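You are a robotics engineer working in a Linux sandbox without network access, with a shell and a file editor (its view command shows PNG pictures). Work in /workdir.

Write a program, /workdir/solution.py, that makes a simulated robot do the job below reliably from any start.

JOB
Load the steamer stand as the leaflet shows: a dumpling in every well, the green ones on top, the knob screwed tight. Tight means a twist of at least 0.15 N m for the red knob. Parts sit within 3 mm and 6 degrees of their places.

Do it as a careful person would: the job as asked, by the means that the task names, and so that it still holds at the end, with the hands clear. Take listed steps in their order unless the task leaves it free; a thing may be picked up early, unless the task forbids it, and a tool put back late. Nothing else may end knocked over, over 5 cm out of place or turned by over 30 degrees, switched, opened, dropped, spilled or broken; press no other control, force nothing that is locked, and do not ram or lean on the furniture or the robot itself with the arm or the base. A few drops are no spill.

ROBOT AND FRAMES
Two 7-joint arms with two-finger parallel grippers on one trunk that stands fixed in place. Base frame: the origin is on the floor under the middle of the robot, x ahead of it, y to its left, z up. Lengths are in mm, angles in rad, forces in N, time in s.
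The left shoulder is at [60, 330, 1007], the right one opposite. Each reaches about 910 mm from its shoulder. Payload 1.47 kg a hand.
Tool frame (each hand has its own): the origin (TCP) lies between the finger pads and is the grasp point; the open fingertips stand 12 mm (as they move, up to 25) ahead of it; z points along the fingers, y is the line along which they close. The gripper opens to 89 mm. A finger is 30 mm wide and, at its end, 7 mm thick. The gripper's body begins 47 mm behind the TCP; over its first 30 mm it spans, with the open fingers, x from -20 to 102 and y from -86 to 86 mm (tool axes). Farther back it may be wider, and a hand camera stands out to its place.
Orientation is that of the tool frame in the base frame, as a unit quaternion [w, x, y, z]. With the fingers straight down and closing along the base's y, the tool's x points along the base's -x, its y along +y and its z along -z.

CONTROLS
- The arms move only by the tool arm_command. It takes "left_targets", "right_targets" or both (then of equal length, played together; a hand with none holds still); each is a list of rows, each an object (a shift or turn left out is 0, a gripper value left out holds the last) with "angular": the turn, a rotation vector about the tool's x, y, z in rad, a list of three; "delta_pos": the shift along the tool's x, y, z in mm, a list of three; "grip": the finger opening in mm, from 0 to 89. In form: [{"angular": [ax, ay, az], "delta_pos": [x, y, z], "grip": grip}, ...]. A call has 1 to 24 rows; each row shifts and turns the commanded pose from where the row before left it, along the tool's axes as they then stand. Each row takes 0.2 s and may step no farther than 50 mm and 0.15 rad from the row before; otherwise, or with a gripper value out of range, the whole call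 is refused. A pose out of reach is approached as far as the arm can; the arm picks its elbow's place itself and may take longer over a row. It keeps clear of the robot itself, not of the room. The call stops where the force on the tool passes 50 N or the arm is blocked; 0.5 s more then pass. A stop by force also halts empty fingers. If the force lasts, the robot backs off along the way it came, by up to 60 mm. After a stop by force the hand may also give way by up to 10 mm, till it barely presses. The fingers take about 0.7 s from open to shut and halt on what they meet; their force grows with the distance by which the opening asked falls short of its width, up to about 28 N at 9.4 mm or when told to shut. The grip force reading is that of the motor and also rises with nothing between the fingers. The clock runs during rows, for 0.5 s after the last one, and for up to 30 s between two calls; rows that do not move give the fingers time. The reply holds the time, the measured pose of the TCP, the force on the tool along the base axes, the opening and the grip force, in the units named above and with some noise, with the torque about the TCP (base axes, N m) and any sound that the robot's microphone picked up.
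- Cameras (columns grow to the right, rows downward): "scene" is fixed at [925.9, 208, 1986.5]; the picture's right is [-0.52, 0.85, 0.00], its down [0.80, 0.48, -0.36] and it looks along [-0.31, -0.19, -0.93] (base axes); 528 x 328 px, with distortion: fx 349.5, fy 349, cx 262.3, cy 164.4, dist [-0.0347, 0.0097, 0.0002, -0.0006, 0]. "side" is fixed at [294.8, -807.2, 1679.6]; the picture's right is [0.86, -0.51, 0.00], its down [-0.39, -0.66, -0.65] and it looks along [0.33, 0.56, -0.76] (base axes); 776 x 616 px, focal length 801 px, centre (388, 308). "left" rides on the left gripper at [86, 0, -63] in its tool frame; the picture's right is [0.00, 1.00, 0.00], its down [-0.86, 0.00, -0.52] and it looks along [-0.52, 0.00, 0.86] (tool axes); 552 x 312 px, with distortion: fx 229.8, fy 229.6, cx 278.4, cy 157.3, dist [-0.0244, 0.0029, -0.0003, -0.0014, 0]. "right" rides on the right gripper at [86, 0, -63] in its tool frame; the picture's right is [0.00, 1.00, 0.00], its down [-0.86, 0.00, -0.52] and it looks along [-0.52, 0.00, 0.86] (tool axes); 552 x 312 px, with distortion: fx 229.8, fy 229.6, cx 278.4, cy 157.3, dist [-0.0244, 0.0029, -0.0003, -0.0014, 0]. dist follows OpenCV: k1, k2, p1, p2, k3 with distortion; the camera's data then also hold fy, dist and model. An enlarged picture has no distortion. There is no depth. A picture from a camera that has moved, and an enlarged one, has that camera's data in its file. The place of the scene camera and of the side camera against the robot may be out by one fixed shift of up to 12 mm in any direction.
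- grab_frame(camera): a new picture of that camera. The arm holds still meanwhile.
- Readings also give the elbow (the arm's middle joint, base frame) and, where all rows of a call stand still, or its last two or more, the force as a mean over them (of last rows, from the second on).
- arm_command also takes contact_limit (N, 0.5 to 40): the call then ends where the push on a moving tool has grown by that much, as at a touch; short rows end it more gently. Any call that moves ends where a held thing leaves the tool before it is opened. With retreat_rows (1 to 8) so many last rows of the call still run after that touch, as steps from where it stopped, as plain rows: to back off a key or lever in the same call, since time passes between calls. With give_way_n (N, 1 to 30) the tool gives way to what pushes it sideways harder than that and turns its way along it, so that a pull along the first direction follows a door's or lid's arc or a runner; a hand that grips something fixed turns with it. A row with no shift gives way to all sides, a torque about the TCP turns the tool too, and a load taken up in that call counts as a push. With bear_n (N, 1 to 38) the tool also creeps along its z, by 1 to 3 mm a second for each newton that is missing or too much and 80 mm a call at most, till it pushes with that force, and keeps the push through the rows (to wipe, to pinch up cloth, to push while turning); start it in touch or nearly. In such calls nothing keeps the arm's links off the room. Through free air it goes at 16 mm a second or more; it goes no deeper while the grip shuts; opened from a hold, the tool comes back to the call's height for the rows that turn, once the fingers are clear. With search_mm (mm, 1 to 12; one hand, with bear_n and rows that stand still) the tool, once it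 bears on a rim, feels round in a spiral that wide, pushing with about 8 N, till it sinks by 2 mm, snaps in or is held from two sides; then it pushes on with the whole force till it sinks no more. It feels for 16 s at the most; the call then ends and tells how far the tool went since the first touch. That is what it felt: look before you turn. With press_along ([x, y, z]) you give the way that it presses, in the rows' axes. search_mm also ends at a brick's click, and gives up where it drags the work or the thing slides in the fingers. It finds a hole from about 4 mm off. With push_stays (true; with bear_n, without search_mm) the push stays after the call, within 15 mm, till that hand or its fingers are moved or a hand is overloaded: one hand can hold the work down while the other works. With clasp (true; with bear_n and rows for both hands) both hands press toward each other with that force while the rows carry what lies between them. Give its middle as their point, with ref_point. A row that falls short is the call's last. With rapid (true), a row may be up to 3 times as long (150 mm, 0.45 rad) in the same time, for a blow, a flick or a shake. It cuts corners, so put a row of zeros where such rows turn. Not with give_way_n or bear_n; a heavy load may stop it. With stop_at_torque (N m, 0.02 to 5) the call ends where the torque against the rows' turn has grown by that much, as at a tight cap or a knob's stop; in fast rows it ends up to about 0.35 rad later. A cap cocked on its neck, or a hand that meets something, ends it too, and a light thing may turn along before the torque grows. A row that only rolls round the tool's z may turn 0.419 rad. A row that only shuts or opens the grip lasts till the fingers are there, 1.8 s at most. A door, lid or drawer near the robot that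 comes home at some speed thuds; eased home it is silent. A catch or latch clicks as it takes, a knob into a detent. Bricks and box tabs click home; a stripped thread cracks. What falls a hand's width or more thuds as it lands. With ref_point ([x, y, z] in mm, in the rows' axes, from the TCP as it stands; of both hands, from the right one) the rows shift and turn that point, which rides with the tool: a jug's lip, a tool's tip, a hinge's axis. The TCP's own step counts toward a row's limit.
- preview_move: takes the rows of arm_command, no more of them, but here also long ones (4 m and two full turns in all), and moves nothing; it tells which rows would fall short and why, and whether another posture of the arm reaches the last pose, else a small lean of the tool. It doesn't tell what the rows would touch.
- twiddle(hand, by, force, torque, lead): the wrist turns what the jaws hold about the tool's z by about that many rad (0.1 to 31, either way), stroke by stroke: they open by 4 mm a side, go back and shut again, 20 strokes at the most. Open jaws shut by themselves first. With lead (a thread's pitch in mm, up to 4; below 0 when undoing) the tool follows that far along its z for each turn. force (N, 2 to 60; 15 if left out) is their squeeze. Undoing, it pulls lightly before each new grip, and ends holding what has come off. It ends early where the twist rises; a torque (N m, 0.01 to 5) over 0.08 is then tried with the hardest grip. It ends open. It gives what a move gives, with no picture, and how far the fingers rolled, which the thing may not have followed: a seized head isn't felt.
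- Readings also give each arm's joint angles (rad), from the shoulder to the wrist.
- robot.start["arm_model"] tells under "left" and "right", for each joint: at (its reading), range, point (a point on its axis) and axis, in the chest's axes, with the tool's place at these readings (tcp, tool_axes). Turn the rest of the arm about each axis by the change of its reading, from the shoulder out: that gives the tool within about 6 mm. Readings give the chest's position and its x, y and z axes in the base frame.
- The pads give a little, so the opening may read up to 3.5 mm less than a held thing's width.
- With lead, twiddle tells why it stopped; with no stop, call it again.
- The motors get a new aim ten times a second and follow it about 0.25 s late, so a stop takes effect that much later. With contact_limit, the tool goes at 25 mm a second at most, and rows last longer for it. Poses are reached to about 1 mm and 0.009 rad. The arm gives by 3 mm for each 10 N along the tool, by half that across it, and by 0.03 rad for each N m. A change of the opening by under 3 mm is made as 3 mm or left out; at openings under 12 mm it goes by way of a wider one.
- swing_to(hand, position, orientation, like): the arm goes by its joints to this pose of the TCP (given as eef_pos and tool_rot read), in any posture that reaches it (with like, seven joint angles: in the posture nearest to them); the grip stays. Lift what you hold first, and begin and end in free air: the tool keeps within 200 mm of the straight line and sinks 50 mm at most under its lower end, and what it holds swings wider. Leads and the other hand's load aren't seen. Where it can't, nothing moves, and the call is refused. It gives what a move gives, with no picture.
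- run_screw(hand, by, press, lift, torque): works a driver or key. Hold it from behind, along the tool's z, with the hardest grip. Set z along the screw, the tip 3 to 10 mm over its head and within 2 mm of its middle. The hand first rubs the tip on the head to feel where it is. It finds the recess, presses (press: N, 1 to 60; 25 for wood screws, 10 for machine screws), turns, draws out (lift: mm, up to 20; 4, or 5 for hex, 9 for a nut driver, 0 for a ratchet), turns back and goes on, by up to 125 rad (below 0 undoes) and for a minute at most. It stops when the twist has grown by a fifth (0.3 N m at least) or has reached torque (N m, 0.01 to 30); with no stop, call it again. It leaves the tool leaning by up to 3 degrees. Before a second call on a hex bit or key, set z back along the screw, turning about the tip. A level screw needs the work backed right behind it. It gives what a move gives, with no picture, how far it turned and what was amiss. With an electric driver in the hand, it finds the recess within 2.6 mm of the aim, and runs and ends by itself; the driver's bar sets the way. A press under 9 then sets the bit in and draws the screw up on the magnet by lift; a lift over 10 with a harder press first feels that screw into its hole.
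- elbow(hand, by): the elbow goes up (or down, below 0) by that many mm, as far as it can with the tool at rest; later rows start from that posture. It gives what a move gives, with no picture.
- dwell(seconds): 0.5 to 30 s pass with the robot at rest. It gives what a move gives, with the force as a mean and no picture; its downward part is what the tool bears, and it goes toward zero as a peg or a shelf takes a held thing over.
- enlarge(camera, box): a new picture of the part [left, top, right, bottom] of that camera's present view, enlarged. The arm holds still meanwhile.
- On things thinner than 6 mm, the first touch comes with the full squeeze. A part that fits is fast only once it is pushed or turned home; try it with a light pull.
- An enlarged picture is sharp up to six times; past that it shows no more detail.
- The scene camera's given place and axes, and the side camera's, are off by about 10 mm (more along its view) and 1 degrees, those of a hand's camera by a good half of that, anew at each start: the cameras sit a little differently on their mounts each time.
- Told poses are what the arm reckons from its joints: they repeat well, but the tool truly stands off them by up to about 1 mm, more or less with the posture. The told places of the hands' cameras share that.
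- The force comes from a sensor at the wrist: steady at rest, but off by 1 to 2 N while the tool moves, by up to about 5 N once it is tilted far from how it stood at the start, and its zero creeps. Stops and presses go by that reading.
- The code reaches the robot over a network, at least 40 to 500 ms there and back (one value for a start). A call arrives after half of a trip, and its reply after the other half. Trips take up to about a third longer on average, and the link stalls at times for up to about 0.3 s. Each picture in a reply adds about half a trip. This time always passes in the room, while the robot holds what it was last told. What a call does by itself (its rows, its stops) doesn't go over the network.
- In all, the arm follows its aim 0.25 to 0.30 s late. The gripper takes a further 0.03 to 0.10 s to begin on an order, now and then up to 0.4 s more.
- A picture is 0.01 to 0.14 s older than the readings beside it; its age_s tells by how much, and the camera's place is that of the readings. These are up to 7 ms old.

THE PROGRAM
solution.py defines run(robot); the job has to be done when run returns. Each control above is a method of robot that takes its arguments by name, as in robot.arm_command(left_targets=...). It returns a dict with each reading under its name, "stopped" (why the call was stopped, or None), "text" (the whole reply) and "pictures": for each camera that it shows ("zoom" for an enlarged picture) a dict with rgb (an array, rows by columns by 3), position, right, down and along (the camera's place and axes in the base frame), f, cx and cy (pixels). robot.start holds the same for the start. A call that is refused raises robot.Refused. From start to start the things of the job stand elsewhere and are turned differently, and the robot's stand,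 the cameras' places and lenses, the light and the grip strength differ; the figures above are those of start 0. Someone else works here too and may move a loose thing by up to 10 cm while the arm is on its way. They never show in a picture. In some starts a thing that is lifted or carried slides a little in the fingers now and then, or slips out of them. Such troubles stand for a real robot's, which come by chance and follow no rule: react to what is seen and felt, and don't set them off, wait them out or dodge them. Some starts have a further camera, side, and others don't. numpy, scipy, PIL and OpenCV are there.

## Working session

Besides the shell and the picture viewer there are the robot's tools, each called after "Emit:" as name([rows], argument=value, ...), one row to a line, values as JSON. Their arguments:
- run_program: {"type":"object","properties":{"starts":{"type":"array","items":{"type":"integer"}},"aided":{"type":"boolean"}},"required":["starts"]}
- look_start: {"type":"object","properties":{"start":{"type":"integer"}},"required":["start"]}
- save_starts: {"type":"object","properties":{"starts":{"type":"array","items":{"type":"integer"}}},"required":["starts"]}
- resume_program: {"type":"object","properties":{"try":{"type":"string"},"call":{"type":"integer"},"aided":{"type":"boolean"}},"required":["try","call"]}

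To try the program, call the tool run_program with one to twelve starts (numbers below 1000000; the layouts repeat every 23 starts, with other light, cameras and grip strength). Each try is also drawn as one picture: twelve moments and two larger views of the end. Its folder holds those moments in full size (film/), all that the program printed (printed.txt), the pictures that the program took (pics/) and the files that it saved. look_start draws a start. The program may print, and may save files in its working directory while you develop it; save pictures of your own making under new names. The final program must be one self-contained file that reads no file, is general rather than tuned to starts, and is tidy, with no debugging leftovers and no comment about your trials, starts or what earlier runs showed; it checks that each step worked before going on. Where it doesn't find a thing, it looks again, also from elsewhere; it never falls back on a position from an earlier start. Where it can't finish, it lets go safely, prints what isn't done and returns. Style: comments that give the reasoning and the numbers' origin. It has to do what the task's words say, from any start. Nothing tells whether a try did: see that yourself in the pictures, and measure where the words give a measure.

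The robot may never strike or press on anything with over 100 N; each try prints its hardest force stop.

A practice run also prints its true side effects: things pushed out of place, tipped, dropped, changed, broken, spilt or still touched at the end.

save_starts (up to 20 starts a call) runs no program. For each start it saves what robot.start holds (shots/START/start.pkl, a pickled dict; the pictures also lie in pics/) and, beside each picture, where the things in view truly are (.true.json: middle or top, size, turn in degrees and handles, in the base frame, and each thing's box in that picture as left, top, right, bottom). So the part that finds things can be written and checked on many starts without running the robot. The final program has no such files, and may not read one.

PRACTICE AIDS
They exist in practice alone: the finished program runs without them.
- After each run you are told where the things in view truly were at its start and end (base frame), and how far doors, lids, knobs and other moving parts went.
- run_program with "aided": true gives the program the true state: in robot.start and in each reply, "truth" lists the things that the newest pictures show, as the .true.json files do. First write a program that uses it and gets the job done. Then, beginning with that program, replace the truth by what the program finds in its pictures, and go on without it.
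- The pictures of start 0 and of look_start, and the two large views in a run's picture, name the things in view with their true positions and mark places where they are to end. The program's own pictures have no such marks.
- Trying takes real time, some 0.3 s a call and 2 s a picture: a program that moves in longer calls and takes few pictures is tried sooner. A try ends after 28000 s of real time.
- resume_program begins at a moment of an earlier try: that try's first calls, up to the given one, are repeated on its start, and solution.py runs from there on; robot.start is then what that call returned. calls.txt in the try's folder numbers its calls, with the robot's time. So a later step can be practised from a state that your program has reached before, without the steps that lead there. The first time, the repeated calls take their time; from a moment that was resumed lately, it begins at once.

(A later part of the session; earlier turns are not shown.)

```bash
cd /workdir && ls && wc -l src/*.py && cat src/a_basics.py src/b_arm.py
```

```text
dev
pics
runs
shots
solution.py
src
start0
tmp
tools_montage.py
   110 src/a_basics.py
   252 src/b_arm.py
   192 src/c_camera.py
   308 src/d_shapes.py
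   232 src/e_scene.py
   210 src/f_plan.py
   687 src/g_job.py
  1991 total
"""Load the steamer stand as the leaflet shows and screw its knob tight.

Leaflet: short spacer, plate, 4 wheat dumplings, long spacer, plate, 4 wheat dumplings, long spacer,
plate, 4 green dumplings, short spacer, knob.  The tiers stand well above well.

Everything is found with the two hand cameras.  Lengths are in mm and in the base frame unless a name
or a comment says otherwise.
"""
import math
from contextlib import suppress
from dataclasses import dataclass, replace
from functools import cached_property
from itertools import islice

import cv2
import numpy as np
from scipy import ndimage
from scipy.optimize import least_squares
from scipy.spatial import cKDTree
from scipy.spatial.transform import Rotation
import pickle, time, traceback  #DBG
np.set_printoptions(precision=2, suppress=True, linewidth=200)  #DBG
LOG = []  #DBG
def dbg(*a, **k):  #DBG
    with open('dbg.txt' if 'solution' in str(globals().get('__file__', 'solution')) and __name__ != 'sol' else '/dev/stdout', 'a') as f: print(*a, **k, file=f)  #DBG

# ----------------------------------------------------------------------------------------------
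# Sizes, measured by triangulation in enlarged hand-camera pictures
# ----------------------------------------------------------------------------------------------
CLOTH_Z = 759.0        # the table's top
BOARD_Z = 769.0        # the long wooden board on it
ROD_TOP = BOARD_Z + 169.0      # the stand's rod, threaded at the top
HUB = 7.5              # a plate's thickness at its hub, where it lies between two spacers

UP = np.array([0.0, 0.0, 1.0])
DOWN = np.diag([-1.0, 1.0, -1.0])            # fingers straight down, camera towards -x


class Failure(Exception):
    """The job cannot be carried on."""


class Trouble(Exception):
    """A step went wrong in a way that a fresh look and another attempt may mend."""


class Lost(Trouble):
    """Something is not where it was last seen."""


class Stuck(Trouble):
    """A joint has come to its end."""


class Halted(Exception):
    """The arm stopped as for a slip, but the part is still in the fingers."""


class Slipped(Lost):
    """A part has left the fingers."""


def turn(axis, degrees):
    """Rotation matrix (or a stack of them) about an axis."""
    return Rotation.from_rotvec(np.multiply.outer(np.radians(degrees), np.asarray(axis, float))).as_matrix()


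def unit(v):
    v = np.asarray(v, float)
    return v / np.maximum(np.linalg.norm(v, axis=-1, keepdims=True), 1e-9)


def heading(degrees):
    a = np.radians(degrees)
    return np.stack([np.cos(a), np.sin(a), np.zeros_like(a)], -1)


def bearing(v):
    return np.degrees(np.arctan2(v[..., 1], v[..., 0]))


def wrap(degrees, period=360.0):
    return (degrees + period / 2) % period - period / 2


def tilt_of(axis):
    return np.degrees(np.arccos(np.clip(np.asarray(axis)[..., 2], -1, 1)))


def swing(axis):
    """The shortest rotation that takes the vertical to this axis."""
    axis = np.asarray(axis, float)
    pivot = unit(np.cross(UP, axis) + [1e-7, 0, 0])
    return Rotation.from_rotvec(pivot * np.radians(tilt_of(axis))[..., None]).as_matrix()


def attitude(yaw, pitch=0.0):
    """Tool orientation.  The camera stands towards yaw + 180; with pitch > 0 its side goes down."""
    return turn(UP, yaw) @ DOWN @ turn((0, -1, 0), pitch)


def apply(R, v):
    """R @ v for stacks of matrices and vectors."""
    return (R @ np.asarray(v, float)[..., None])[..., 0]


def ring(radius, count, start=0.0):
    return radius * heading(start + np.arange(count) * 360.0 / count)


# ----------------------------------------------------------------------------------------------
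# The gripper's shape (tool frame) and the arms' motion
# ----------------------------------------------------------------------------------------------
def fingertip(gap):
    """Tool z of the fingertips: they swing on 55 mm links, from 25 at the most to 12 when wide open."""
    return math.sqrt(55.0 ** 2 - (gap / 2 - 9.3) ** 2) - 30.0


def finger_boxes(gap):
    """Both fingers with their links, as rows of x, y and z limits."""
    y, z = gap / 2, fingertip(gap)
    one = [(-16, 16, y, y + 6.5, z - 41, z),           # pad and blade
           (-9, 9, y + 6.5, y + 14, z - 50, z - 8),    # backing
           (-14, 14, y, y + 19, z - 70, z - 39),       # knuckle
           (-8, 8, y, y + 35, -80, z - 50),            # outer link
           (-8, 8, y, y + 52, -85, z - 60)]
    return np.array(one + [(a, b, -d, -c, e, f) for a, b, c, d, e, f in one], float)


def corners(boxes):
    return np.stack([boxes[..., [i, 2 + j, 4 + k]] for i in (0, 1) for j in (0, 1) for k in (0, 1)], -2)


BODY_BOXES = np.array([(-23, 23, -53, 53, -77, -47), (-31, 31, -53, 53, -110, -77),
                       (-39, 39, -55, 50, -200, -110), (-48, 48, -48, 48, -300, -190),
                       (-57, -33, -19, 19, -125, -82),                                   # counterweight
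                       (76, 104, -22, 22, -100, -63), (90, 114, -22, 22, -102, -75),     # camera
                       (38, 80, -9, 9, -132, -95)], float)                               # its bracket


def hand_boxes(gap):
    return np.concatenate([finger_boxes(gap), BODY_BOXES])


class Arm:
    """One arm.  Rows shift the commanded pose, so that pose is tracked here in p and R."""

    # From arm_model: joint 6 lies 247 mm behind the TCP and 76 mm aside, at most 649 mm from the shoulder.
    WRIST_BACK, WRIST_ASIDE, STRETCH = 247.0, 76.0, 649.0

    def __init__(self, robot, name):
        self.robot, self.name = robot, name
        self.side = 1 if name == "left" else -1
        self.shoulder = np.array(robot.start["chest position"]) + robot.start["arm_model"][name]["point"][0]
        self.read(robot.start)
        self.p, self.R = self.at, self.at_R
        self.rest = np.array([560.0, self.side * 600, 1030])      # above everything, where the other arm never comes
        self.opening = 89.0
        self.held = None       # the part in the fingers, in the tool frame
        self.way_out = None    # while it works among things, the place to which it can safely draw back
        self.camera = Camera(self)

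    def read(self, reply):
        get = lambda key: reply[f"{self.name}_{key}"]
        w, x, y, z = get("tool_rot")
        self.at, self.at_R = np.array(get("eef_pos"), float), Rotation.from_quat([x, y, z, w]).as_matrix()
        self.force, self.torque = np.array(get("wrist_force"), float), np.array(get("ft_torque"), float)
        self.gap, self.squeeze = get("finger_gap"), get("grasp_force")
        self.joints, self.elbow = np.array(get("joint angles")), np.array(get("elbow"))
        self.clock = reply["clock"]  #DBG
        if reply.get("truth"): LOG.append(('truth', reply["truth"]))  #DBG
        return reply

    # ---- what the arm can do ----
    def wrist(self, p, R):
        """Joint 6's place with the arm at its longest, for one pose or a stack of them."""
        z = R[..., 2]
        foot = p - self.WRIST_BACK * z
        to_shoulder = self.shoulder - foot
        return foot + self.WRIST_ASIDE * unit(to_shoulder - (to_shoulder * z).sum(-1, keepdims=True) * z)

    def slack(self, p, R):
        """How much of the arm's length is left over."""
        return self.STRETCH - np.linalg.norm(self.wrist(p, R) - self.shoulder, axis=-1)

    def tucked(self, p, R):
        """These places, drawn in towards the shoulder where they are out of reach."""
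        for _ in range(3):
            p = p + unit((self.shoulder - p) * [1, 1, 0]) * np.maximum(3 - self.slack(p, R), 0)[..., None]
        return p

    def clear_of_trunk(self, wrist):
        return (wrist[..., 0] > 230) & (np.linalg.norm(wrist - self.shoulder, axis=-1) > 270)

    def twist(self, p, R):
        """The tool's roll in degrees, 0..360.  Joint 7 ends at 0 and 360, where the camera faces the shoulder."""
        level = np.swapaxes(swing(-R[..., 2]), -1, -2) @ R
        return (bearing(-level[..., 0]) - bearing(p - self.shoulder)) % 360

    def roll_room(self, p, R):
        """Degrees left before joint 7's end, reckoned both from above and along the tool."""
        to_shoulder = apply(np.swapaxes(R, -1, -2), self.shoulder - p)
        return np.minimum(abs(wrap(self.twist(p, R))), abs(bearing(to_shoulder)))

    def present_twist(self):
        """The commanded twist, on the side of joint 7's end where the joint really is."""
        by_joint = 180 + self.side * math.degrees(self.joints[6])
        return by_joint + wrap(self.twist(self.p, self.R) - by_joint)

    def sweep(self, start, twist, p, R):
        """Poses from start (a pose with this twist) to p, R, rolling the way round that joint 7 allows."""
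        p0, R0 = start
        lean0, lean1 = (Rotation.from_matrix(swing(-r[:, 2])).as_rotvec() for r in (R0, R))
        roll = self.twist(p, R) - twist
        count = math.ceil(max(np.linalg.norm(p - p0) / 22, abs(roll) / 4, np.linalg.norm(lean1 - lean0) / 0.07, 1))
        t = np.arange(1, count + 1) / count
        ps = p0 + np.outer(t, p - p0)
        yaws = twist + roll * t + bearing(ps - self.shoulder)
        return ps, Rotation.from_rotvec(lean0 + np.outer(t, lean1 - lean0)).as_matrix() @ attitude(yaws)

    # ---- moving ----
    def send(self, rows, **options):
        """Play rows, 24 to a call.  True if they ended at a touch that was asked for."""
        for i in range(0, len(rows), 24):
            reply = self.read(self.robot.arm_command(**{self.name + "_targets": rows[i:i + 24]}, **options))
            if reply["stopped"] or "out of reach" in reply["text"]:
                dbg('   !!', self.name, str(reply["stopped"])[:110], [l[:150] for l in reply["text"].split('\n') if 'out of reach' in l], self.at, self.force)  #DBG
                self.p, self.R = self.at, self.at_R
                if "as much as was asked" in str(reply["stopped"]):
                    return True
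                if "left the tool" not in str(reply["stopped"]):
                    raise Trouble(reply["stopped"]) if reply["stopped"] else Stuck("a pose was out of reach")
                # Fingers that rebound from their aim set this stop off as well.
                if self.held and not self.grips():
                    self.held = None
                    raise Slipped("a part slipped out of the fingers")
                if any("delta_pos" in row for row in rows):
                    raise Halted
        return False

    def follow(self, ps, Rs, step=49.0, rest=0, grip=None, **options):
        """Run through these poses in rows of at most `step` mm and 0.149 rad, then `rest` still rows."""
        ps, Rs = np.array([self.p, *ps]), Rotation.from_matrix([self.R, *Rs])
        turns = (Rs[:-1].inv() * Rs[1:]).as_rotvec()
        cost = np.maximum(np.linalg.norm(np.diff(ps, axis=0), axis=1) / step, np.linalg.norm(turns, axis=1) / 0.149)
        along = np.r_[0, np.cumsum(cost + 1e-9)]
        rows = []
        for t in np.linspace(0, along[-1], math.ceil(along[-1]) + 1)[1:]:
            i = min(np.searchsorted(along, t), len(cost)) - 1
            part = (t - along[i]) / (along[i + 1] - along[i])
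            p, R = ps[i] + part * (ps[i + 1] - ps[i]), (Rs[i] * Rotation.from_rotvec(part * turns[i])).as_matrix()
            rows.append({"delta_pos": (self.R.T @ (p - self.p)).tolist(),
                         "angular": Rotation.from_matrix(self.R.T @ R).as_rotvec().tolist()})
            self.p, self.R = p, R
        if grip is not None:
            rows[0]["grip"] = self.opening = float(grip)
        try:
            return self.send(rows + [{}] * rest, **options)
        except Halted:       # go on from the stretch on which the hand stands
            away = np.linalg.norm(ps - self.p, axis=1)
            i = 1 + np.argmin(away[:-1] + away[1:] - np.linalg.norm(np.diff(ps, axis=0), axis=1))
            return self.follow(ps[i:], Rs[i:].as_matrix(), step, rest, **options)

    def line(self, p, R=None, **options):
        return self.follow([p], [self.R if R is None else R], **options)

    def settle(self):
        """In some postures the arm stays 3 or 4 mm short of its aim.  Its readings show that, so make it up."""
        dbg('   settle', self.at - self.p, end=' ')  #DBG
        for _ in range(2):
            if np.linalg.norm(self.at - self.p) > 0.7:
                aim, self.p = self.p, self.at
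                self.line(aim, rest=1)
                dbg(self.at - self.p, end=' ')  #DBG
        dbg()  #DBG

    def creep(self, p, step=2.5, limit=3.5):
        """Feel the way to p; False if something is in the way.  The moving sensor errs by up to 2 N,
        so a touch counts only if it comes again at the same place."""
        way, touched = unit(p - self.p), None
        while self.line(p, step=step, contact_limit=limit):
            if touched is not None and (self.at - touched) @ way < 2:
                return False
            touched = self.at
            self.line(touched - 3 * way)
        return True

    def fly(self, p, R):
        """Straight to a pose, or as near to it as the arm reaches; for heights where nothing stands."""
        ps, Rs = self.sweep((self.p, self.R), self.present_twist(), self.tucked(p, R), R)
        self.follow(self.tucked(ps, Rs), Rs, rest=2)
        self.lift_elbow()

    def lift_elbow(self):
        """The elbow drifts sideways as the hand moves about, which in time winds joint 1 up to its end."""
        if 0.4 < abs(self.joints[2]) < 2.7:
            self.read(self.robot.elbow(hand=self.name, by=150))

    @property
    def parked(self):
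        return np.linalg.norm(self.p - self.rest) < 5

    @property
    def flipped(self):
        """Whether the shoulder or the wrist has turned over, or a joint is near the end of its range."""
        return abs(self.joints[[0, 2, 4]]).max() > 1.9 or self.joints[5] < 0 or abs(self.joints[6]) > 3

    def retire(self):
        """From a safe height to the resting place, and into the posture that arm_model gives for it."""
        try:
            if not self.parked:
                self.fly(self.rest, attitude(180))
        except Stuck:      # a swing may sink by 50 mm and turn the hand over
            with suppress(Stuck):
                self.line(self.tucked(np.r_[self.p[:2], 1120], self.R))
        if abs(self.joints[2]) > 0.4 or self.flipped or not self.parked:
            self.read(self.robot.swing_to(hand=self.name, position=self.rest.tolist(), orientation=[0, 1, 0, 0],
                                          like=[-0.5, 0.27, 0, 1.53, 0, 1.34, -0.5]))
            self.p, self.R = self.at, self.at_R

    def grip(self, opening):
        self.opening = float(opening)
        self.send([{"grip": self.opening}])

    def see_held(self):
        """How the part sits in the fingers now (it may have slid, and a plate droops); None if it isn't seen."""
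        kind, guess = self.held.kind, self.held.carried(self.at, self.at_R)
        if kind is PLATE:
            view = self.camera.shoot([0, 60, 300, 312] if self.held.centre[1] < 0 else [252, 60, 552, 312])
            fit = fit_vents([view], guess, (5, 3, 8, 8, 8), 16)
            found = fit.match >= 8
        else:
            view = self.camera.shoot_at(guess.centre, max(kind.radius, kind.height / 2) + 10)
            squash = 1 - self.gap / (2 * kind.radius) if kind in DUMPLINGS else 0
            guess.frame = (np.eye(3) - squash * np.outer(self.at_R[:, 1], self.at_R[:, 1])) @ guess.frame
            fit = fit_outline([view], guess, (3, 0.4, 3, 6), axes=self.at_R)
            fit.frame = swing(unit(fit.axis))
            found = fit.match > 0.4
        held = fit.seen_from(self.at, self.at_R)
        dbg('  held', held.centre, 'moved', held.centre - self.held.centre, 'turn', np.degrees(np.cross(self.held.axis, held.axis)), round(fit.match, 2), self.gap, off(fit)); LOG.append(('fit', 'held', [view.n], pack(fit), true(fit)))  #DBG
        return held if found else None

    def grips(self):
        """Whether the fingers, once at rest, are closed on the part that they should hold."""
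        for _ in range(8):       # on a soft thing they may bounce for a few seconds
            gap, squeeze = self.gap, self.squeeze
            self.read(self.robot.dwell(seconds=0.5))
            if abs(self.gap - gap) < 0.5 and abs(self.squeeze - squeeze) < 1:
                break
        if abs(self.gap - GRIPS[self.held.kind].width) > 4:
            return False
        # Empty fingers read up to 0.5 N, and at times a dumpling reads no more.
        return squeeze + self.squeeze > 2 or self.see_held() is not None

    def boxes(self, gap):
        """The hand at this gap, with what it holds."""
        if self.held is None:
            return hand_boxes(gap)
        shell = self.held.place(self.held.kind.shell)
        return np.vstack([hand_boxes(gap), np.c_[shell.min(0), shell.max(0)].ravel()])
```

```bash
cd /workdir && cat src/f_plan.py
```

```text
# ----------------------------------------------------------------------------------------------
# Choosing how to hold a part and how to get there
# ----------------------------------------------------------------------------------------------
@dataclass
class Grip:
    top: float          # height above the part's foot up to which its sides are parallel enough to hold
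    bites: tuple        # how far below that the fingertips may reach
    waist: float        # the height at which it is widest
    width: float        # the gap that reads while it is held
    closed: float       # the opening to ask for
    opening: float      # the opening that passes it


# A dumpling dents from 7 N on; an opening of 34 mm squeezes it with about 2 N.
GRIPS = {**dict.fromkeys(DUMPLINGS, Grip(16, (8, 6), 12.5, 34.8, 34, 46)),
         SHORT: Grip(22, (12, 9, 6), 11, 19, 0, 28), LONG: Grip(38, (15, 10, 6), 19, 19, 0, 28),
         KNOB: Grip(28.5, (12, 8), 23, 30.5, 0, 40), PLATE: Grip(17, (12,), 17, 6, 0, 14)}
ROOMY = 6.0        # clearance beyond which more is no better: three times the error of eye and arm together
CLEARANCES = (4, 2, 0.5, -1.5)      # what is settled for, in turn; the hand's model is 1.5 mm oversize
BACK = 70.0        # how far short of its goal the hand halts to look


@dataclass(eq=False)
class Hold:
    """A way to hold a part: the fingers close across its axis and lean by `pitch` against it."""
    pitch: float
    height: float       # where the fingertips cross the axis, above the part's centre
    spot: tuple         # that place in the tool frame
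    cost: float

    def poses(self, centres, frames):
        R = frames @ attitude(0, self.pitch)
        return centres + self.height * frames[..., 2] - R @ self.spot, R


def holds_for(kind):
    """The holds worth trying, the plainest and firmest first."""
    grip = GRIPS[kind]
    tip = fingertip(grip.width)
    if kind is PLATE:       # by the rim, on either side of the hand
        return [Hold(0, grip.top - grip.bites[0] - kind.height / 2, (0, side * 72, tip), 0) for side in (1, -1)]
    holds = []
    for pitch in (0, 10, -10, 20, -20, 28, -28, 34, -36, 40, -44, -52, -60):
        for bite in grip.bites:
            for x in (0, 5, -5, 10, -10):
                # The pad touches along the axis, from the fingertip to the part's top or the pad's side.
                length = min(bite, (14 - x * np.sign(pitch)) / max(abs(math.sin(math.radians(pitch))), 0.01))
                if length >= 5:
                    cost = abs(pitch) / 25 + (x / 10) ** 2 + 2 * (1 - length / grip.bites[0])
                    holds.append(Hold(pitch, grip.top - bite - kind.height / 2, (x, 0, tip), cost))
    # A part that has fallen over can also be taken round its waist, from any side, to be turned.
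    for pitch in (side * angle for angle in (50, 60, 71, 90, 105, 120, 135, 159, 180) for side in (1, -1)):
        for depth, x in (7, 0), (4, 0), (5, 7), (5, -7):
            holds.append(Hold(pitch, grip.waist - kind.height / 2, (x, 0, tip - depth), 2.5 + (7 - depth) / 4 + abs(x) / 14))
            if kind in SPACERS and x * pitch < 0 and abs(pitch) < 140:      # or by one end, if the other is hemmed in
                holds.append(Hold(pitch, kind.height / 2 - 5, (x, 0, tip - depth), 4))
    return sorted(holds, key=lambda hold: hold.cost)


HOLDS = {kind: holds_for(kind) for kind in GRIPS}


def within(columns, low, high):
    return ((columns > low) & (columns < high)).all(-2)


class Room:
    """Answers how much room an arm has in given poses."""

    def __init__(self, table, things):
        self.table = table
        self.points = np.concatenate([table.furniture, table.rim] + [t.place(t.kind.shell) for t in things])
        self.columns = np.ascontiguousarray(self.points.T, np.float32)

    def clearance(self, arm, ps, Rs, boxes, enough=ROOMY):
        """For each pose, the least distance from these boxes to anything, up to `enough`."""
        tips = ps[:, None] + corners(boxes).reshape(-1, 3) @ np.swapaxes(Rs, 1, 2)
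        # Heights are known better than outlines, so the table may come 3 mm closer.
        least = np.minimum((tips[..., 2] - self.table.floor(tips, 3)).min(1) + 3, enough)
        low, high = (boxes[:, k::2].T[..., None].astype(np.float32) for k in (0, 1))
        for start in range(0, len(ps), 24):
            part = slice(start, start + 24)
            span = tips[part].reshape(-1, 3).T[..., None]
            points = self.columns[:, within(self.columns, span.min(1) - enough, span.max(1) + enough)]
            local = np.swapaxes(Rs[part], 1, 2).astype(np.float32) @ (points - ps[part, :, None].astype(np.float32))
            pose, index = np.nonzero(within(local, low.min(1) - enough, high.max(1) + enough))
            local = np.ascontiguousarray(local[pose, :, index].T)[:, None]
            out = np.maximum(low - local, local - high)
            distance = np.sqrt(np.square(np.maximum(out, 0)).sum(0)) + np.minimum(out.max(0), 0)
            np.minimum.at(least, start + pose, distance.min(0))
        # The wrist and the forearm that rises from it, as two balls.
        wrist = arm.wrist(ps, Rs)
        for centre in wrist, wrist + 110 * unit(unit((arm.shoulder - wrist) * [1, 1, 0]) + 0.6 * UP):
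            least = np.minimum(least, self.tall.query(centre, distance_upper_bound=100)[0] - 68)
        return least

    @cached_property
    def tall(self):
        return cKDTree(self.points[self.points[:, 2] > BOARD_Z + 50])

    def hidden(self, thing, eye):
        """The share of a thing that other things hide from an eye."""
        sight = unit(thing.centre - eye)
        offsets = self.points - thing.centre
        offsets = offsets[(offsets @ sight < -5) & (self.points[:, 2] > BOARD_Z)]
        across = (offsets - np.outer(offsets @ sight, sight)) @ swing(sight)[:, :2]
        cells = np.floor(across[np.linalg.norm(across, axis=1) < 22] / 8)
        return min(len(np.unique(cells, axis=0)) / 24, 1)

    def rate(self, arm, ps, Rs, gap, ways, length, least):
        """Marks for working poses that are reached by a straight move of this length; -inf if unfit."""
        slack = np.minimum(arm.slack(ps, Rs), arm.slack(ps - length * ways, Rs))
        roll, wrist = arm.roll_room(ps, Rs), arm.wrist(ps, Rs)
        fit = (slack > 4) & (roll > 25) & (Rs[:, 2, 2] < -0.4) & arm.clear_of_trunk(wrist)
        room = np.full(len(ps), ROOMY)
        for back in np.r_[0, np.arange(12, length, 24), length]:
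            if fit.any():
                room[fit] = np.minimum(room[fit], self.clearance(arm, (ps - back * ways)[fit], Rs[fit], hand_boxes(gap)))
                fit &= room >= least
        return np.where(fit, room - ROOMY + np.minimum(slack / 40 - 1, 0) + np.minimum(roll / 70 - 1, 0), -np.inf)

    def route(self, arm, p, R, boxes):
        """Three legs to a pose (up, across and down), as low as leaves 12 mm of room on the way."""
        ends = self.clearance(arm, np.array([arm.p, p]), np.array([arm.R, R]), boxes, 12)
        best = (-np.inf, None)
        for level in np.arange(max(arm.p[2], p[2]), 1130, 25):
            for lean in 0, 1:      # straight up and down, or else along the fingers
                over = [q + (level - q[2]) * (r[:, 2] / r[2, 2] if lean else UP) for q, r in ((arm.p, arm.R), (p, R))]
                over = [arm.tucked(q, r) for q, r in zip(over, (arm.R, R))]
                ps, Rs = arm.sweep((over[0], arm.R), arm.present_twist(), over[1], R)
                legs = [(np.linspace(arm.p, over[0], 8), np.array([arm.R] * 8)), (arm.tucked(ps, Rs), Rs),
                        (np.linspace(over[1], p, 8), np.array([R] * 8))]
                # Close by either end, the room that is there has to do.
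                gone = [np.linalg.norm(ps - q, axis=1) for q in (arm.p, p)]
                needs = [min(ends[0], 5) - 1, np.minimum(np.minimum(*(e - 1 + d / 4 for e, d in zip(ends, gone))), 12),
                         min(ends[1], 5) - 1]
                spare = min((self.clearance(arm, *leg, boxes, 12) - need).min() for leg, need in zip(legs, needs))
                if spare >= 0:
                    return legs
                best = max(best, (spare, legs), key=lambda pair: pair[0])
        if best[0] < -8:
            raise Trouble("no free way for the hand")
        return best[1]


class Goals:
    """Poses in which a part may be let go: every place with every frame.  The hand comes down by `rise`."""

    def __init__(self, kind, places, frames, rise, final):
        rows = [(place + UP * lift, frame, cost + more) for place, cost in places for frame, lift, more in frames]
        self.centres, self.frames, self.costs = map(np.array, zip(*rows))
        self.kind, self.rise, self.final = kind, rise, final

    def rate(self, arm, hold, room, least):
        ps, Rs = hold.poses(self.centres, self.frames)
        ways = np.tile(-UP, (len(ps), 1))
        return ps, Rs, room.rate(arm, ps, Rs, GRIPS[self.kind].opening, ways, self.rise, least) - self.costs


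@dataclass(eq=False)
class Plan:
    arm: Arm
    thing: Thing
    hold: Hold
    pick: tuple         # the tool's pose at the part
    way: np.ndarray     # the direction in which it gets there
    goal: Thing         # the part as it is to be let go
    R: np.ndarray       # the tool's orientation there
    final: bool         # whether that is on the stand
    mark: float


def plan_move(arm, thing, room, goals, least, rng):
    """The best way for an arm to take a part to one of the goals with `least` mm of room, or None."""
    grasps = thing.frame @ turn(UP, np.arange(45, 360, 90) if thing.kind is PLATE else np.arange(0, 360, 15))
    if thing.kind is not PLATE and tilt_of(thing.axis) > 10:       # so that some grasps close exactly level
        grasps = turn(UP, bearing(thing.axis)) @ turn((0, 1, 0), tilt_of(thing.axis)) @ turn(UP, np.arange(0, 360, 15))
    if thing.kind in SPACERS:                                       # either end may go up
        grasps = np.concatenate([grasps, grasps @ turn((1, 0, 0), 180)])
    best = None
    for hold in HOLDS[thing.kind]:
        if best and best.mark > -hold.cost - goals.costs.min() - 0.4:
            break
        if goals.final and thing.kind is KNOB and (hold.pitch or hold.spot[0]):     # it has to turn about the tool's z
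            continue
        ps, Rs = hold.poses(thing.centre, grasps)
        ways = np.concatenate([np.tile(-UP, (len(ps), 1)), Rs[:, :, 2]])
        ps, Rs = np.concatenate([ps, ps]), np.concatenate([Rs, Rs])
        picks = room.rate(arm, ps, Rs, GRIPS[thing.kind].opening, ways, BACK, least)
        picks += (0.1 + thing.misses) * (rng.random(len(ps)) - 1) - 0.2 * (1 + ways[:, 2] > 0.01)
        if picks.max() == -np.inf or best and best.mark > picks.max() - hold.cost - goals.costs.min():
            continue
        qs, Qs, places = goals.rate(arm, hold, room, max(least, 2))
        # Among equals, the pair with the least turn of the wrist between them.
        marks = picks[:, None] + places - abs(arm.twist(ps, Rs)[:, None] - arm.twist(qs, Qs)) / 600 - hold.cost
        i, j = np.unravel_index(marks.argmax(), marks.shape)
        if marks[i, j] > (best.mark if best else -np.inf):
            goal = Thing(thing.kind, goals.centres[j], goals.frames[j])
            best = Plan(arm, thing, hold, (ps[i], Rs[i]), ways[i], goal, Qs[j], goals.final, marks[i, j])
    return best


def redirect(plan, room, goals):
    """The plan with another goal for the part in the hand, or None."""
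    _, Qs, marks = goals.rate(plan.arm, plan.hold, room, 2)
    j = marks.argmax()
    goal = Thing(goals.kind, goals.centres[j], goals.frames[j])
    return replace(plan, goal=goal, R=Qs[j], final=goals.final) if marks[j] > -np.inf else None
```

```bash
cd /workdir && sed -n 1,360p src/g_job.py
```

```text
# ----------------------------------------------------------------------------------------------
# The job
# ----------------------------------------------------------------------------------------------
LEAFLET = [SHORT, PLATE, *[WHEAT] * 4, LONG, PLATE, *[WHEAT] * 4, LONG, PLATE, *[GREEN] * 4, SHORT, KNOB]
TWIST = 0.2            # N m: midway between the 0.15 asked for and the 0.25 at which the loaded stand turns along
TURNS = np.arange(0, 360, 15)
WHOLE, CLEAR = [0, 0, 552, 312], [140, 40, 416, 196]      # a hand camera's view, and the part free of fingers
SCAN = [(151, (100, 300, 500)), (15, (600, 400, 200, 0)), (-131, (100, 300, 500))]     # that part lies 58 mm ahead


def apart(a, b):
    """Level distance."""
    return np.linalg.norm((a - b)[..., :2], axis=-1)


class Job:
    def __init__(self, robot):
        self.robot = robot
        self.arms = [Arm(robot, "left"), Arm(robot, "right")]
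        self.table = Table()
        self.loose = []            # the parts that are still to be put on
        self.phantoms = []         # parts that a close look did not bear out: moved since, or flour or print
        self.stand = None
        self.load = []             # the parts on the stand, in order
        self.stale = True          # whether things may lie otherwise than is known
        self.plan = None           # the last plan on which a part was picked up
        self.rng = np.random.default_rng(0)

    # ---- the state of the stand ----
    @property
    def tier(self):
        """The topmost plate on the stand."""
        return next((thing for thing in self.load[::-1] if thing.kind is PLATE), None)

    def wanted(self, kind):
        return LEAFLET[len(self.load):].count(kind)

    def seat(self, kind):
        """A part of this kind as it would sit next on the rod.  The leaflet has the wells on the diagonals."""
        height = sum(HUB if t.kind is PLATE else t.kind.height for t in self.load if t.kind not in DUMPLINGS)
        yaw = bearing(self.tier.frame[:, 0]) if self.tier else 45.0
        return standing(kind, self.stand.centre, BOARD_Z + FOOT.height + height, yaw)

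    def empty_wells(self):
        filled = [t.centre for t in self.load if t.kind in DUMPLINGS and t.centre[2] > self.tier.centre[2]]
        return [well for well in self.tier.place(WELLS) if all(apart(well, centre) > 20 for centre in filled)]

    def shift_stand(self, point, yaw=0.0):
        R = turn(UP, yaw)
        shift = (point - R @ self.stand.centre) * [1, 1, 0]
        self.stand, *self.load = (thing.carried(shift, R) for thing in (self.stand, *self.load))

    def room(self, without=None):
        return Room(self.table, [thing for thing in (self.stand, *self.load, *self.loose) if thing is not without])

    # ---- getting about ----
    def park(self, arm):
        self.climb(arm)
        arm.retire()

    def make_way(self, arm):
        """Before an arm sets out: the other one steps aside, and a posture that has flipped over is undone."""
        self.park(self.arms[arm is self.arms[0]])
        if arm.flipped:
            self.park(arm)

    def climb(self, arm):
        """Up to where the hand passes over the rod."""
        if arm.p[2] < ROD_TOP + 45:
            self.travel(arm, arm.tucked(np.r_[min(arm.p[0], self.stand.centre[0] + 60), arm.p[1], 1010], arm.R), arm.R)

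    def travel(self, arm, p, R, opening=None):
        """To a pose by a way that clears all that is known to stand about."""
        gap = arm.gap if opening is None else opening
        if gap < arm.gap - 3:
            arm.grip(opening)
        legs = self.room().route(arm, p, R, arm.boxes(gap))
        step = 30 if arm.held else 49
        for leg in legs:
            last = leg is legs[-1]
            if last or np.linalg.norm(leg[0][-1] - arm.p) > 1 or not np.allclose(leg[1][-1], arm.R, atol=0.01):
                arm.follow(*leg, step=step, rest=2 * last, grip=opening if leg is not legs[0] else None)
            if leg is legs[1]:
                arm.lift_elbow()

    def overhead(self, arm, x, y, slant=0.0):
        """The camera 340 mm over this place on the board: the fingers then clear the rod by 45 mm."""
        arm.fly(*arm.camera.pose_for(np.array([x, y, BOARD_Z + 340]), 0, 180, slant))

    # ---- looking round ----
    def get_bearings(self):
        """Calibrate the cameras and find the board."""
        views = []
        for arm in self.arms:
            arm.retire()
        for arm in self.arms:
            for x, y in (740, 260), (620, 260), (700, 120), (700, 420):
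                self.overhead(arm, x, arm.side * y)
                if arm.camera.calibrate():
                    break
            self.overhead(arm, 620, arm.side * 260)
            views.append(arm.camera.shoot(WHOLE))
            measure_tint(arm.camera, views[-1:])
            self.park(arm)
        self.table.find_board(views)

    def scan(self, rows, slant=0.0):
        """Overlapping close views, each 230 mm by 408, and wide ones of what stands behind the board.

        Rows give the camera's places from the board's middle.  Later scans are offset, to see other sides."""
        views, wide = [], []
        middle = self.table.middle + [0, 0 if self.stand is None else self.rng.uniform(-40, 40)]
        for arm in self.arms:
            self.make_way(arm)
            self.climb(arm)
            arm.grip(89)
            for x, ys in rows:
                for y in ys:       # any nearer, and the wrist would meet the trunk
                    self.overhead(arm, max(middle[0] + x, 440), middle[1] + arm.side * y, slant)
                    views.append(arm.camera.shoot(CLEAR))
                    if x > Table.HALF[0]:
                        wide.append(arm.camera.shoot(WHOLE))
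            if not slant:
                measure_tint(arm.camera, [view for view in views if view.camera is arm.camera and view.C[0] > 500])
            self.park(arm)
        return views, wide

    def survey(self):
        """Find the stand, the loose parts and the furniture anew."""
        views, wide = self.scan(SCAN)
        if self.stand is None:
            self.table.find_board(views + wide)
        plates = self.table.find_plates(views)
        self.find_stand(views, plates)
        found = plates + self.table.find_parts(views, self.tier)
        # A part that has rolled under the rim of a bowl shows only at a slant.
        if any(sum(t.kind is kind and t.match > 0.65 for t in self.sift(found)) < self.wanted(kind) for kind in SMALL):
            views += self.scan([(70, (400, 200, 0))], -8)[0]
            found = plates + self.table.find_parts(views, self.tier)
        self.loose = list(self.sift(found))
        dbg('survey', self.stand.centre, len(views), [(k.name[:5], [round(float(t.match), 2) for t in self.loose if t.kind is k]) for k in (*SMALL, PLATE)])  #DBG
        self.table.find_furniture(views + wide, [self.stand, *self.loose])

    def sift(self, found):
        """The loose ones among these parts, with what is known of them from before."""
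        for thing in found:
            at_its_place = lambda things, reach: [
                t for t in things if t.kind is thing.kind and np.linalg.norm(t.centre - thing.centre) < reach]
            if known := at_its_place(self.loose, 5):
                yield known[0]
            elif not at_its_place(self.load, 12):
                # At the outset a part well inside the board stands; one at its edge, or a new one, may have tumbled.
                sure = not self.loose + self.load and tilt_of(thing.axis) < 10 and self.table.inset(thing.centre) > 9
                yield replace(thing, sure=thing.sure or sure and thing.match > 0.7,
                              match=thing.match - 0.3 * len(at_its_place(self.phantoms, 15)))

    def find_stand(self, views, plates):
        tier = self.tier
        for disc_fit, near in self.table.discs(views, *((PLATE, tier.bottom()) if tier else (FOOT, BOARD_Z))):
            if disc_fit.match > 0.3 and self.table.inset(disc_fit.centre) > 0 and all(
                    apart(disc_fit.centre, plate.centre) > 70 for plate in plates):
                self.stand = self.stand or standing(FOOT, disc_fit.centre, BOARD_Z)
                self.shift_stand(disc_fit.centre)
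                if tier:
                    fits = [fit_vents(near, replace(self.tier, frame=tier.frame @ turn(UP, yaw)), (3, 3, 0.5, 0.5, 20))
                            for yaw in (0, 15, -15, 30, -30, 45)]
                    fit = max(fits, key=lambda fit: fit.match)
                    self.shift_stand(disc_fit.centre, wrap(bearing(fit.frame[:, 0]) - bearing(tier.frame[:, 0]), 90))
                return
        raise Lost("the stand is not to be seen")

    def snap(self, arm, point, radius):
        """A close view of a point, without what the rod and the parts hide there."""
        view = arm.camera.shoot_at(point, radius)
        rod = lathe([(5.5, BOARD_Z), (5.5, ROD_TOP + 1)]) + self.stand.centre * [1, 1, 0]
        depth = (rod - view.C) @ unit(point - view.C)
        view.cover(rod[(depth > 10) & (depth < np.linalg.norm(point - view.C) - 12)])
        for thing in self.load + self.loose:
            if thing.kind is not PLATE and 40 < (thing.centre - view.C) @ unit(point - view.C) < np.linalg.norm(point - view.C) - 25:
                view.cover(thing.place(thing.kind.shell))
        LOG.append(('cover', view.n, cv2.imencode('.png', view.covered.astype(np.uint8))[1]))  #DBG
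        return view

    def swap(self, old, new):
        self.loose[self.loose.index(old)] = new
        return new

    def strike_off(self, thing):
        self.loose.remove(thing)
        self.phantoms.append(thing)
        raise Lost(f"a {thing.kind.name} is not where it was")

    def look_round(self, thing, slants):
        """Close views of a thing from ever other sides, at the first of these slants where there is room."""
        room, options = self.room(thing), []
        for arm in self.arms:
            for rank, slant in enumerate(slants):
                for distance in 170, 220, 280:
                    ps, Rs = arm.camera.pose_for(thing.centre, distance, TURNS, slant)
                    marks = room.rate(arm, ps, Rs, 60, np.tile(-UP, (len(ps), 1)), 12, 5)
                    marks += 0.3 * self.rng.random(len(ps)) - rank - distance / 100 - apart(arm.shoulder, thing.centre) / 300
                    options += [(mark - 8 * room.hidden(thing, p + R @ arm.camera.place), arm, p, R)
                                for p, R, mark in zip(ps, Rs, marks) if mark > -np.inf]
        if not options:
            raise Trouble(f"there is no room to look at the {thing.kind.name}")
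        while options:
            _, arm, p, R = options.pop(np.argmax([option[0] for option in options]))
            self.make_way(arm)
            self.travel(arm, p, R, 60)
            yield self.snap(arm, thing.centre, max(thing.kind.radius + 18, 34))
            sight = R @ CAMERA_AXES[:, 2]
            options = [(mark - 5 * (sight @ Q @ CAMERA_AXES[:, 2]) ** 2 - (other is not arm), other, q, Q)
                       for mark, other, q, Q in options]

    def on_tier(self, thing):
        return self.tier is not None and apart(thing.centre, self.tier.centre) < PLATE.radius and thing.centre[2] > self.tier.centre[2]

    def inspect(self, thing):
        """Find out which way up a part lies."""
        floors = [self.tier.place(WELLS[0])[2]] if self.on_tier(thing) else self.table.floors(thing.centre)
        if thing.kind in DUMPLINGS:      # its flat base shows only from low down
            views, fit = [], replace(thing, match=0.0)
            for view in islice(self.look_round(thing, (72, 62, 45, 25)), 4):
                views.append(view)
                fit, lead = dumpling_pose(views, thing)
                dbg('     lead', round(lead, 2), round(tilt_of(fit.axis)), round(bearing(fit.axis)), round(fit.match, 2))  #DBG
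                if lead > 0.08:
                    break
        else:
            views = list(islice(self.look_round(thing, (45, 60, 25)), 2))
            fit = best_pose(views, thing.kind, thing.centre, floors, 0.9)
        lift = min((floor - fit.bottom() for floor in floors), key=abs)      # the floors are known better than that
        fit.centre = fit.centre + UP * lift * (abs(lift) < 4)
        dbg('  inspect', thing.kind.name, fit.centre, 'tilt', round(tilt_of(fit.axis)), round(bearing(fit.axis)), 'match', round(fit.match, 2), round(coloured_share(views, fit), 2), off(fit)); LOG.append(('fit', 'inspect', [v.n for v in views], pack(fit), pack(thing), floors, true(fit)))  #DBG
        if fit.match < 0.4 or coloured_share(views, fit) < 0.25:
            self.strike_off(thing)
        return self.swap(thing, replace(thing, centre=fit.centre, frame=fit.frame, sure=True))

    def adopt(self, kind):
        """Whether a dumpling that was left or dropped on the top plate proves to sit in a well, as it should."""
        for thing in [t for t in self.loose if t.kind is kind and kind in DUMPLINGS and self.on_tier(t)]:
            thing = thing if thing.sure else self.inspect(thing)
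            # The collar leaves it 2 mm of play; one that rides on the collar is at least 5 mm off.
            if tilt_of(thing.axis) < 10 and min(apart(well, thing.centre) for well in self.empty_wells()) < 3.5:
                self.loose.remove(thing)
                self.load.append(thing)
                return True
        return False

    # ---- choosing ----
    def final_goals(self, kind):
        seat = self.seat(kind)
        frames = [(frame, 0, 0) for frame in turn(UP, TURNS)]
        if kind in DUMPLINGS:      # the farthest well first: it has the fewest ways to be reached
            well = max(self.empty_wells(), key=lambda well: min(apart(well, arm.shoulder) for arm in self.arms))
            # Where the hand can't get past the rod, the dumpling may lean towards the robot and drop the last bit.
            poses = [(np.eye(3), 0, 0), (np.eye(3), 4, 1.5)] + [
                (turn(heading(pivot), 10), drop, 1 + drop / 4) for pivot in (225, 270, 315) for drop in (3, 7)]
            frames = [(lean @ frame, drop, cost) for lean, drop, cost in poses for frame in turn(UP, np.arange(0, 360, 10))]
            return Goals(kind, [(well + UP * kind.height / 2, 0)], frames, BACK, True)
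        if kind is KNOB:
            return Goals(kind, [(standing(kind, seat.centre, ROD_TOP - 10).centre, 0)], frames, 30, True)
        if kind is PLATE:
            frames = [(seat.frame @ turn(UP, yaw), 0, 0) for yaw in range(45, 360, 90)]
        drops = (0,) if kind is PLATE else (2, 8, 14, 20)      # a spacer may slide the last bit by itself
        return Goals(kind, [(seat.centre + UP * drop, drop / 10) for drop in drops], frames, ROD_TOP + 15 - seat.bottom(), True)

    def spare_goals(self, thing, anyhow):
        """Free places on the board, where a part is set down to be taken again in a better way."""
        kind = thing.kind
        points = Table.GRID[::6, ::6].reshape(-1, 2)
        points = points[self.table.inset(points) > kind.radius + 18]
        others = [t for t in (self.stand, *self.loose) if t is not thing]
        free = np.min([apart(points, t.centre[:2]) - t.kind.radius - 12 * (t is self.stand) for t in others], 0) - kind.radius
        far = np.max([apart(points, arm.shoulder[:2]) for arm in self.arms], 0)
        costs = np.where(free > 12, np.maximum(60 - free, 0) / 20 + np.maximum(far - 630, 0) / 25, np.inf)
        places = []
        while len(places) < 4 and costs.min() < np.inf:
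            i = costs.argmin()
            places.append((np.r_[points[i], BOARD_Z], costs[i]))
            costs[apart(points, points[i]) < 45] = np.inf
        # A dumpling rights itself from up to 45 degrees, and has another rest at 71.
        tilts = {0: 0, 28: 0.8} if kind in DUMPLINGS else {0: 0}
        if tilt_of(thing.axis) > 110:      # too far to be turned upright in one move
            tilts |= {71: 2.5, 85: 3.5} if kind in DUMPLINGS else {90: 3}
        if anyhow:                         # as it lies, only out of its corner
            tilts.setdefault(round(tilt_of(thing.axis)), 4)
        frames = []
        for tilt, cost in tilts.items():
            for frame in (turn(UP, TURNS)[:, None] @ turn((0, 1, 0), sorted({tilt, -tilt}))).reshape(-1, 3, 3):
                lift = -Thing(kind, np.zeros(3), frame).bottom()
                frames += [(frame, lift + drop, cost + drop / 3) for drop in ((0, 4) if kind in DUMPLINGS else (0,))]
        return Goals(kind, places, frames, 50, False)

    def best_plan(self, thing, goals, least, room=None):
        room = room or self.room(thing)
        plans = [plan_move(arm, thing, room, goals, least, self.rng) for arm in self.arms]
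        return max(filter(None, plans), key=lambda plan: plan.mark - 0.5 * plan.arm.parked, default=None)

    def stock(self, kind):
        """As many loose parts of a kind as are still wanted, the surest first."""
        return sorted((t for t in self.loose if t.kind is kind), key=lambda t: -t.match - t.sure)[:self.wanted(kind)]

    def choose(self, kind):
        """A plan for the next part.  Straight to the stand if there is room, else by way of the board."""
        things = self.stock(kind)
        if not things:
            raise Lost(f"no {kind.name} is to be seen")
        # First whatever lies on the stand, then the nearest, which makes room round the stand.
        things.sort(key=lambda t: (t.misses, t.centre[2] < BOARD_Z + 30, not t.sure, apart(t.centre, self.stand.centre)))
        for least in CLEARANCES:
            for final in True, False:
                for i, thing in enumerate(things):
                    ready = [t for t in things if t.sure and tilt_of(t.axis) < 10]
                    if not final and any(t.moves > 1 for t in ready) and least > CLEARANCES[-1]:
                        break        # one stands in the open already, so it is the goal that is tight
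                    if not thing.sure:
                        if ready and final:
                            continue
                        thing = things[i] = self.inspect(thing)
                    # Only a dumpling that has been seen to stand goes into a well.
                    if final and kind in DUMPLINGS and tilt_of(thing.axis) > 10:
                        continue
                    goals = self.final_goals(kind) if final else self.spare_goals(thing, least <= 2 and not thing.moves)
                    if plan := self.best_plan(thing, goals, least):
                        return plan
        raise Trouble(f"no {kind.name} can be reached")

    def forestall(self):
        """A plan to fetch a part that the loaded stand would put out of reach, or None if there is no such part."""
        tower = Room(self.table, [self.stand] + [standing(PLATE, self.stand.centre, z) for z in np.arange(800, ROD_TOP - 17, 23)])
        for thing in (t for kind in SMALL for t in self.stock(kind)):
            if not thing.moves and thing.misses < 2 and apart(thing.centre, self.stand.centre + [150, 0, 0]) < 230:
                thing = thing if thing.sure or self.table.inset(thing.centre) > 0 else self.inspect(thing)
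                if not self.best_plan(thing, self.spare_goals(thing, True), 2, tower):
                    thing = thing if thing.sure else self.inspect(thing)
                    for least in CLEARANCES:
                        if plan := self.best_plan(thing, self.spare_goals(thing, least <= 2), least):
                            return plan
        return None

    # ---- handling ----
    def pick(self, plan):
        arm, thing, (p, R) = plan.arm, plan.thing, plan.pick
        kind, grip, self.plan = thing.kind, GRIPS[thing.kind], plan
        self.make_way(arm)
        self.travel(arm, p - BACK * plan.way, R, grip.opening)
        view = self.snap(arm, thing.centre, kind.radius + 14)
        if kind is PLATE:
            fit = fit_vents([view], thing, (5, 5, 1, 2, 5))
            found = fit.match >= 8
        else:
            fit = fit_part(view, thing, 6)
            found = fit.match > 0.3       # a neighbour may hide a third of it
        dbg('  hover', fit.centre - thing.centre, round(fit.match, 2), off(fit)); LOG.append(('fit', 'hover', [view.n], pack(fit)))  #DBG
        if not found:
            self.strike_off(thing)
        shift = fit.centre - thing.centre
        thing = self.swap(thing, replace(fit, match=thing.match, misses=thing.misses + 1))
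        p, arm.way_out = p + shift, arm.p + shift
```

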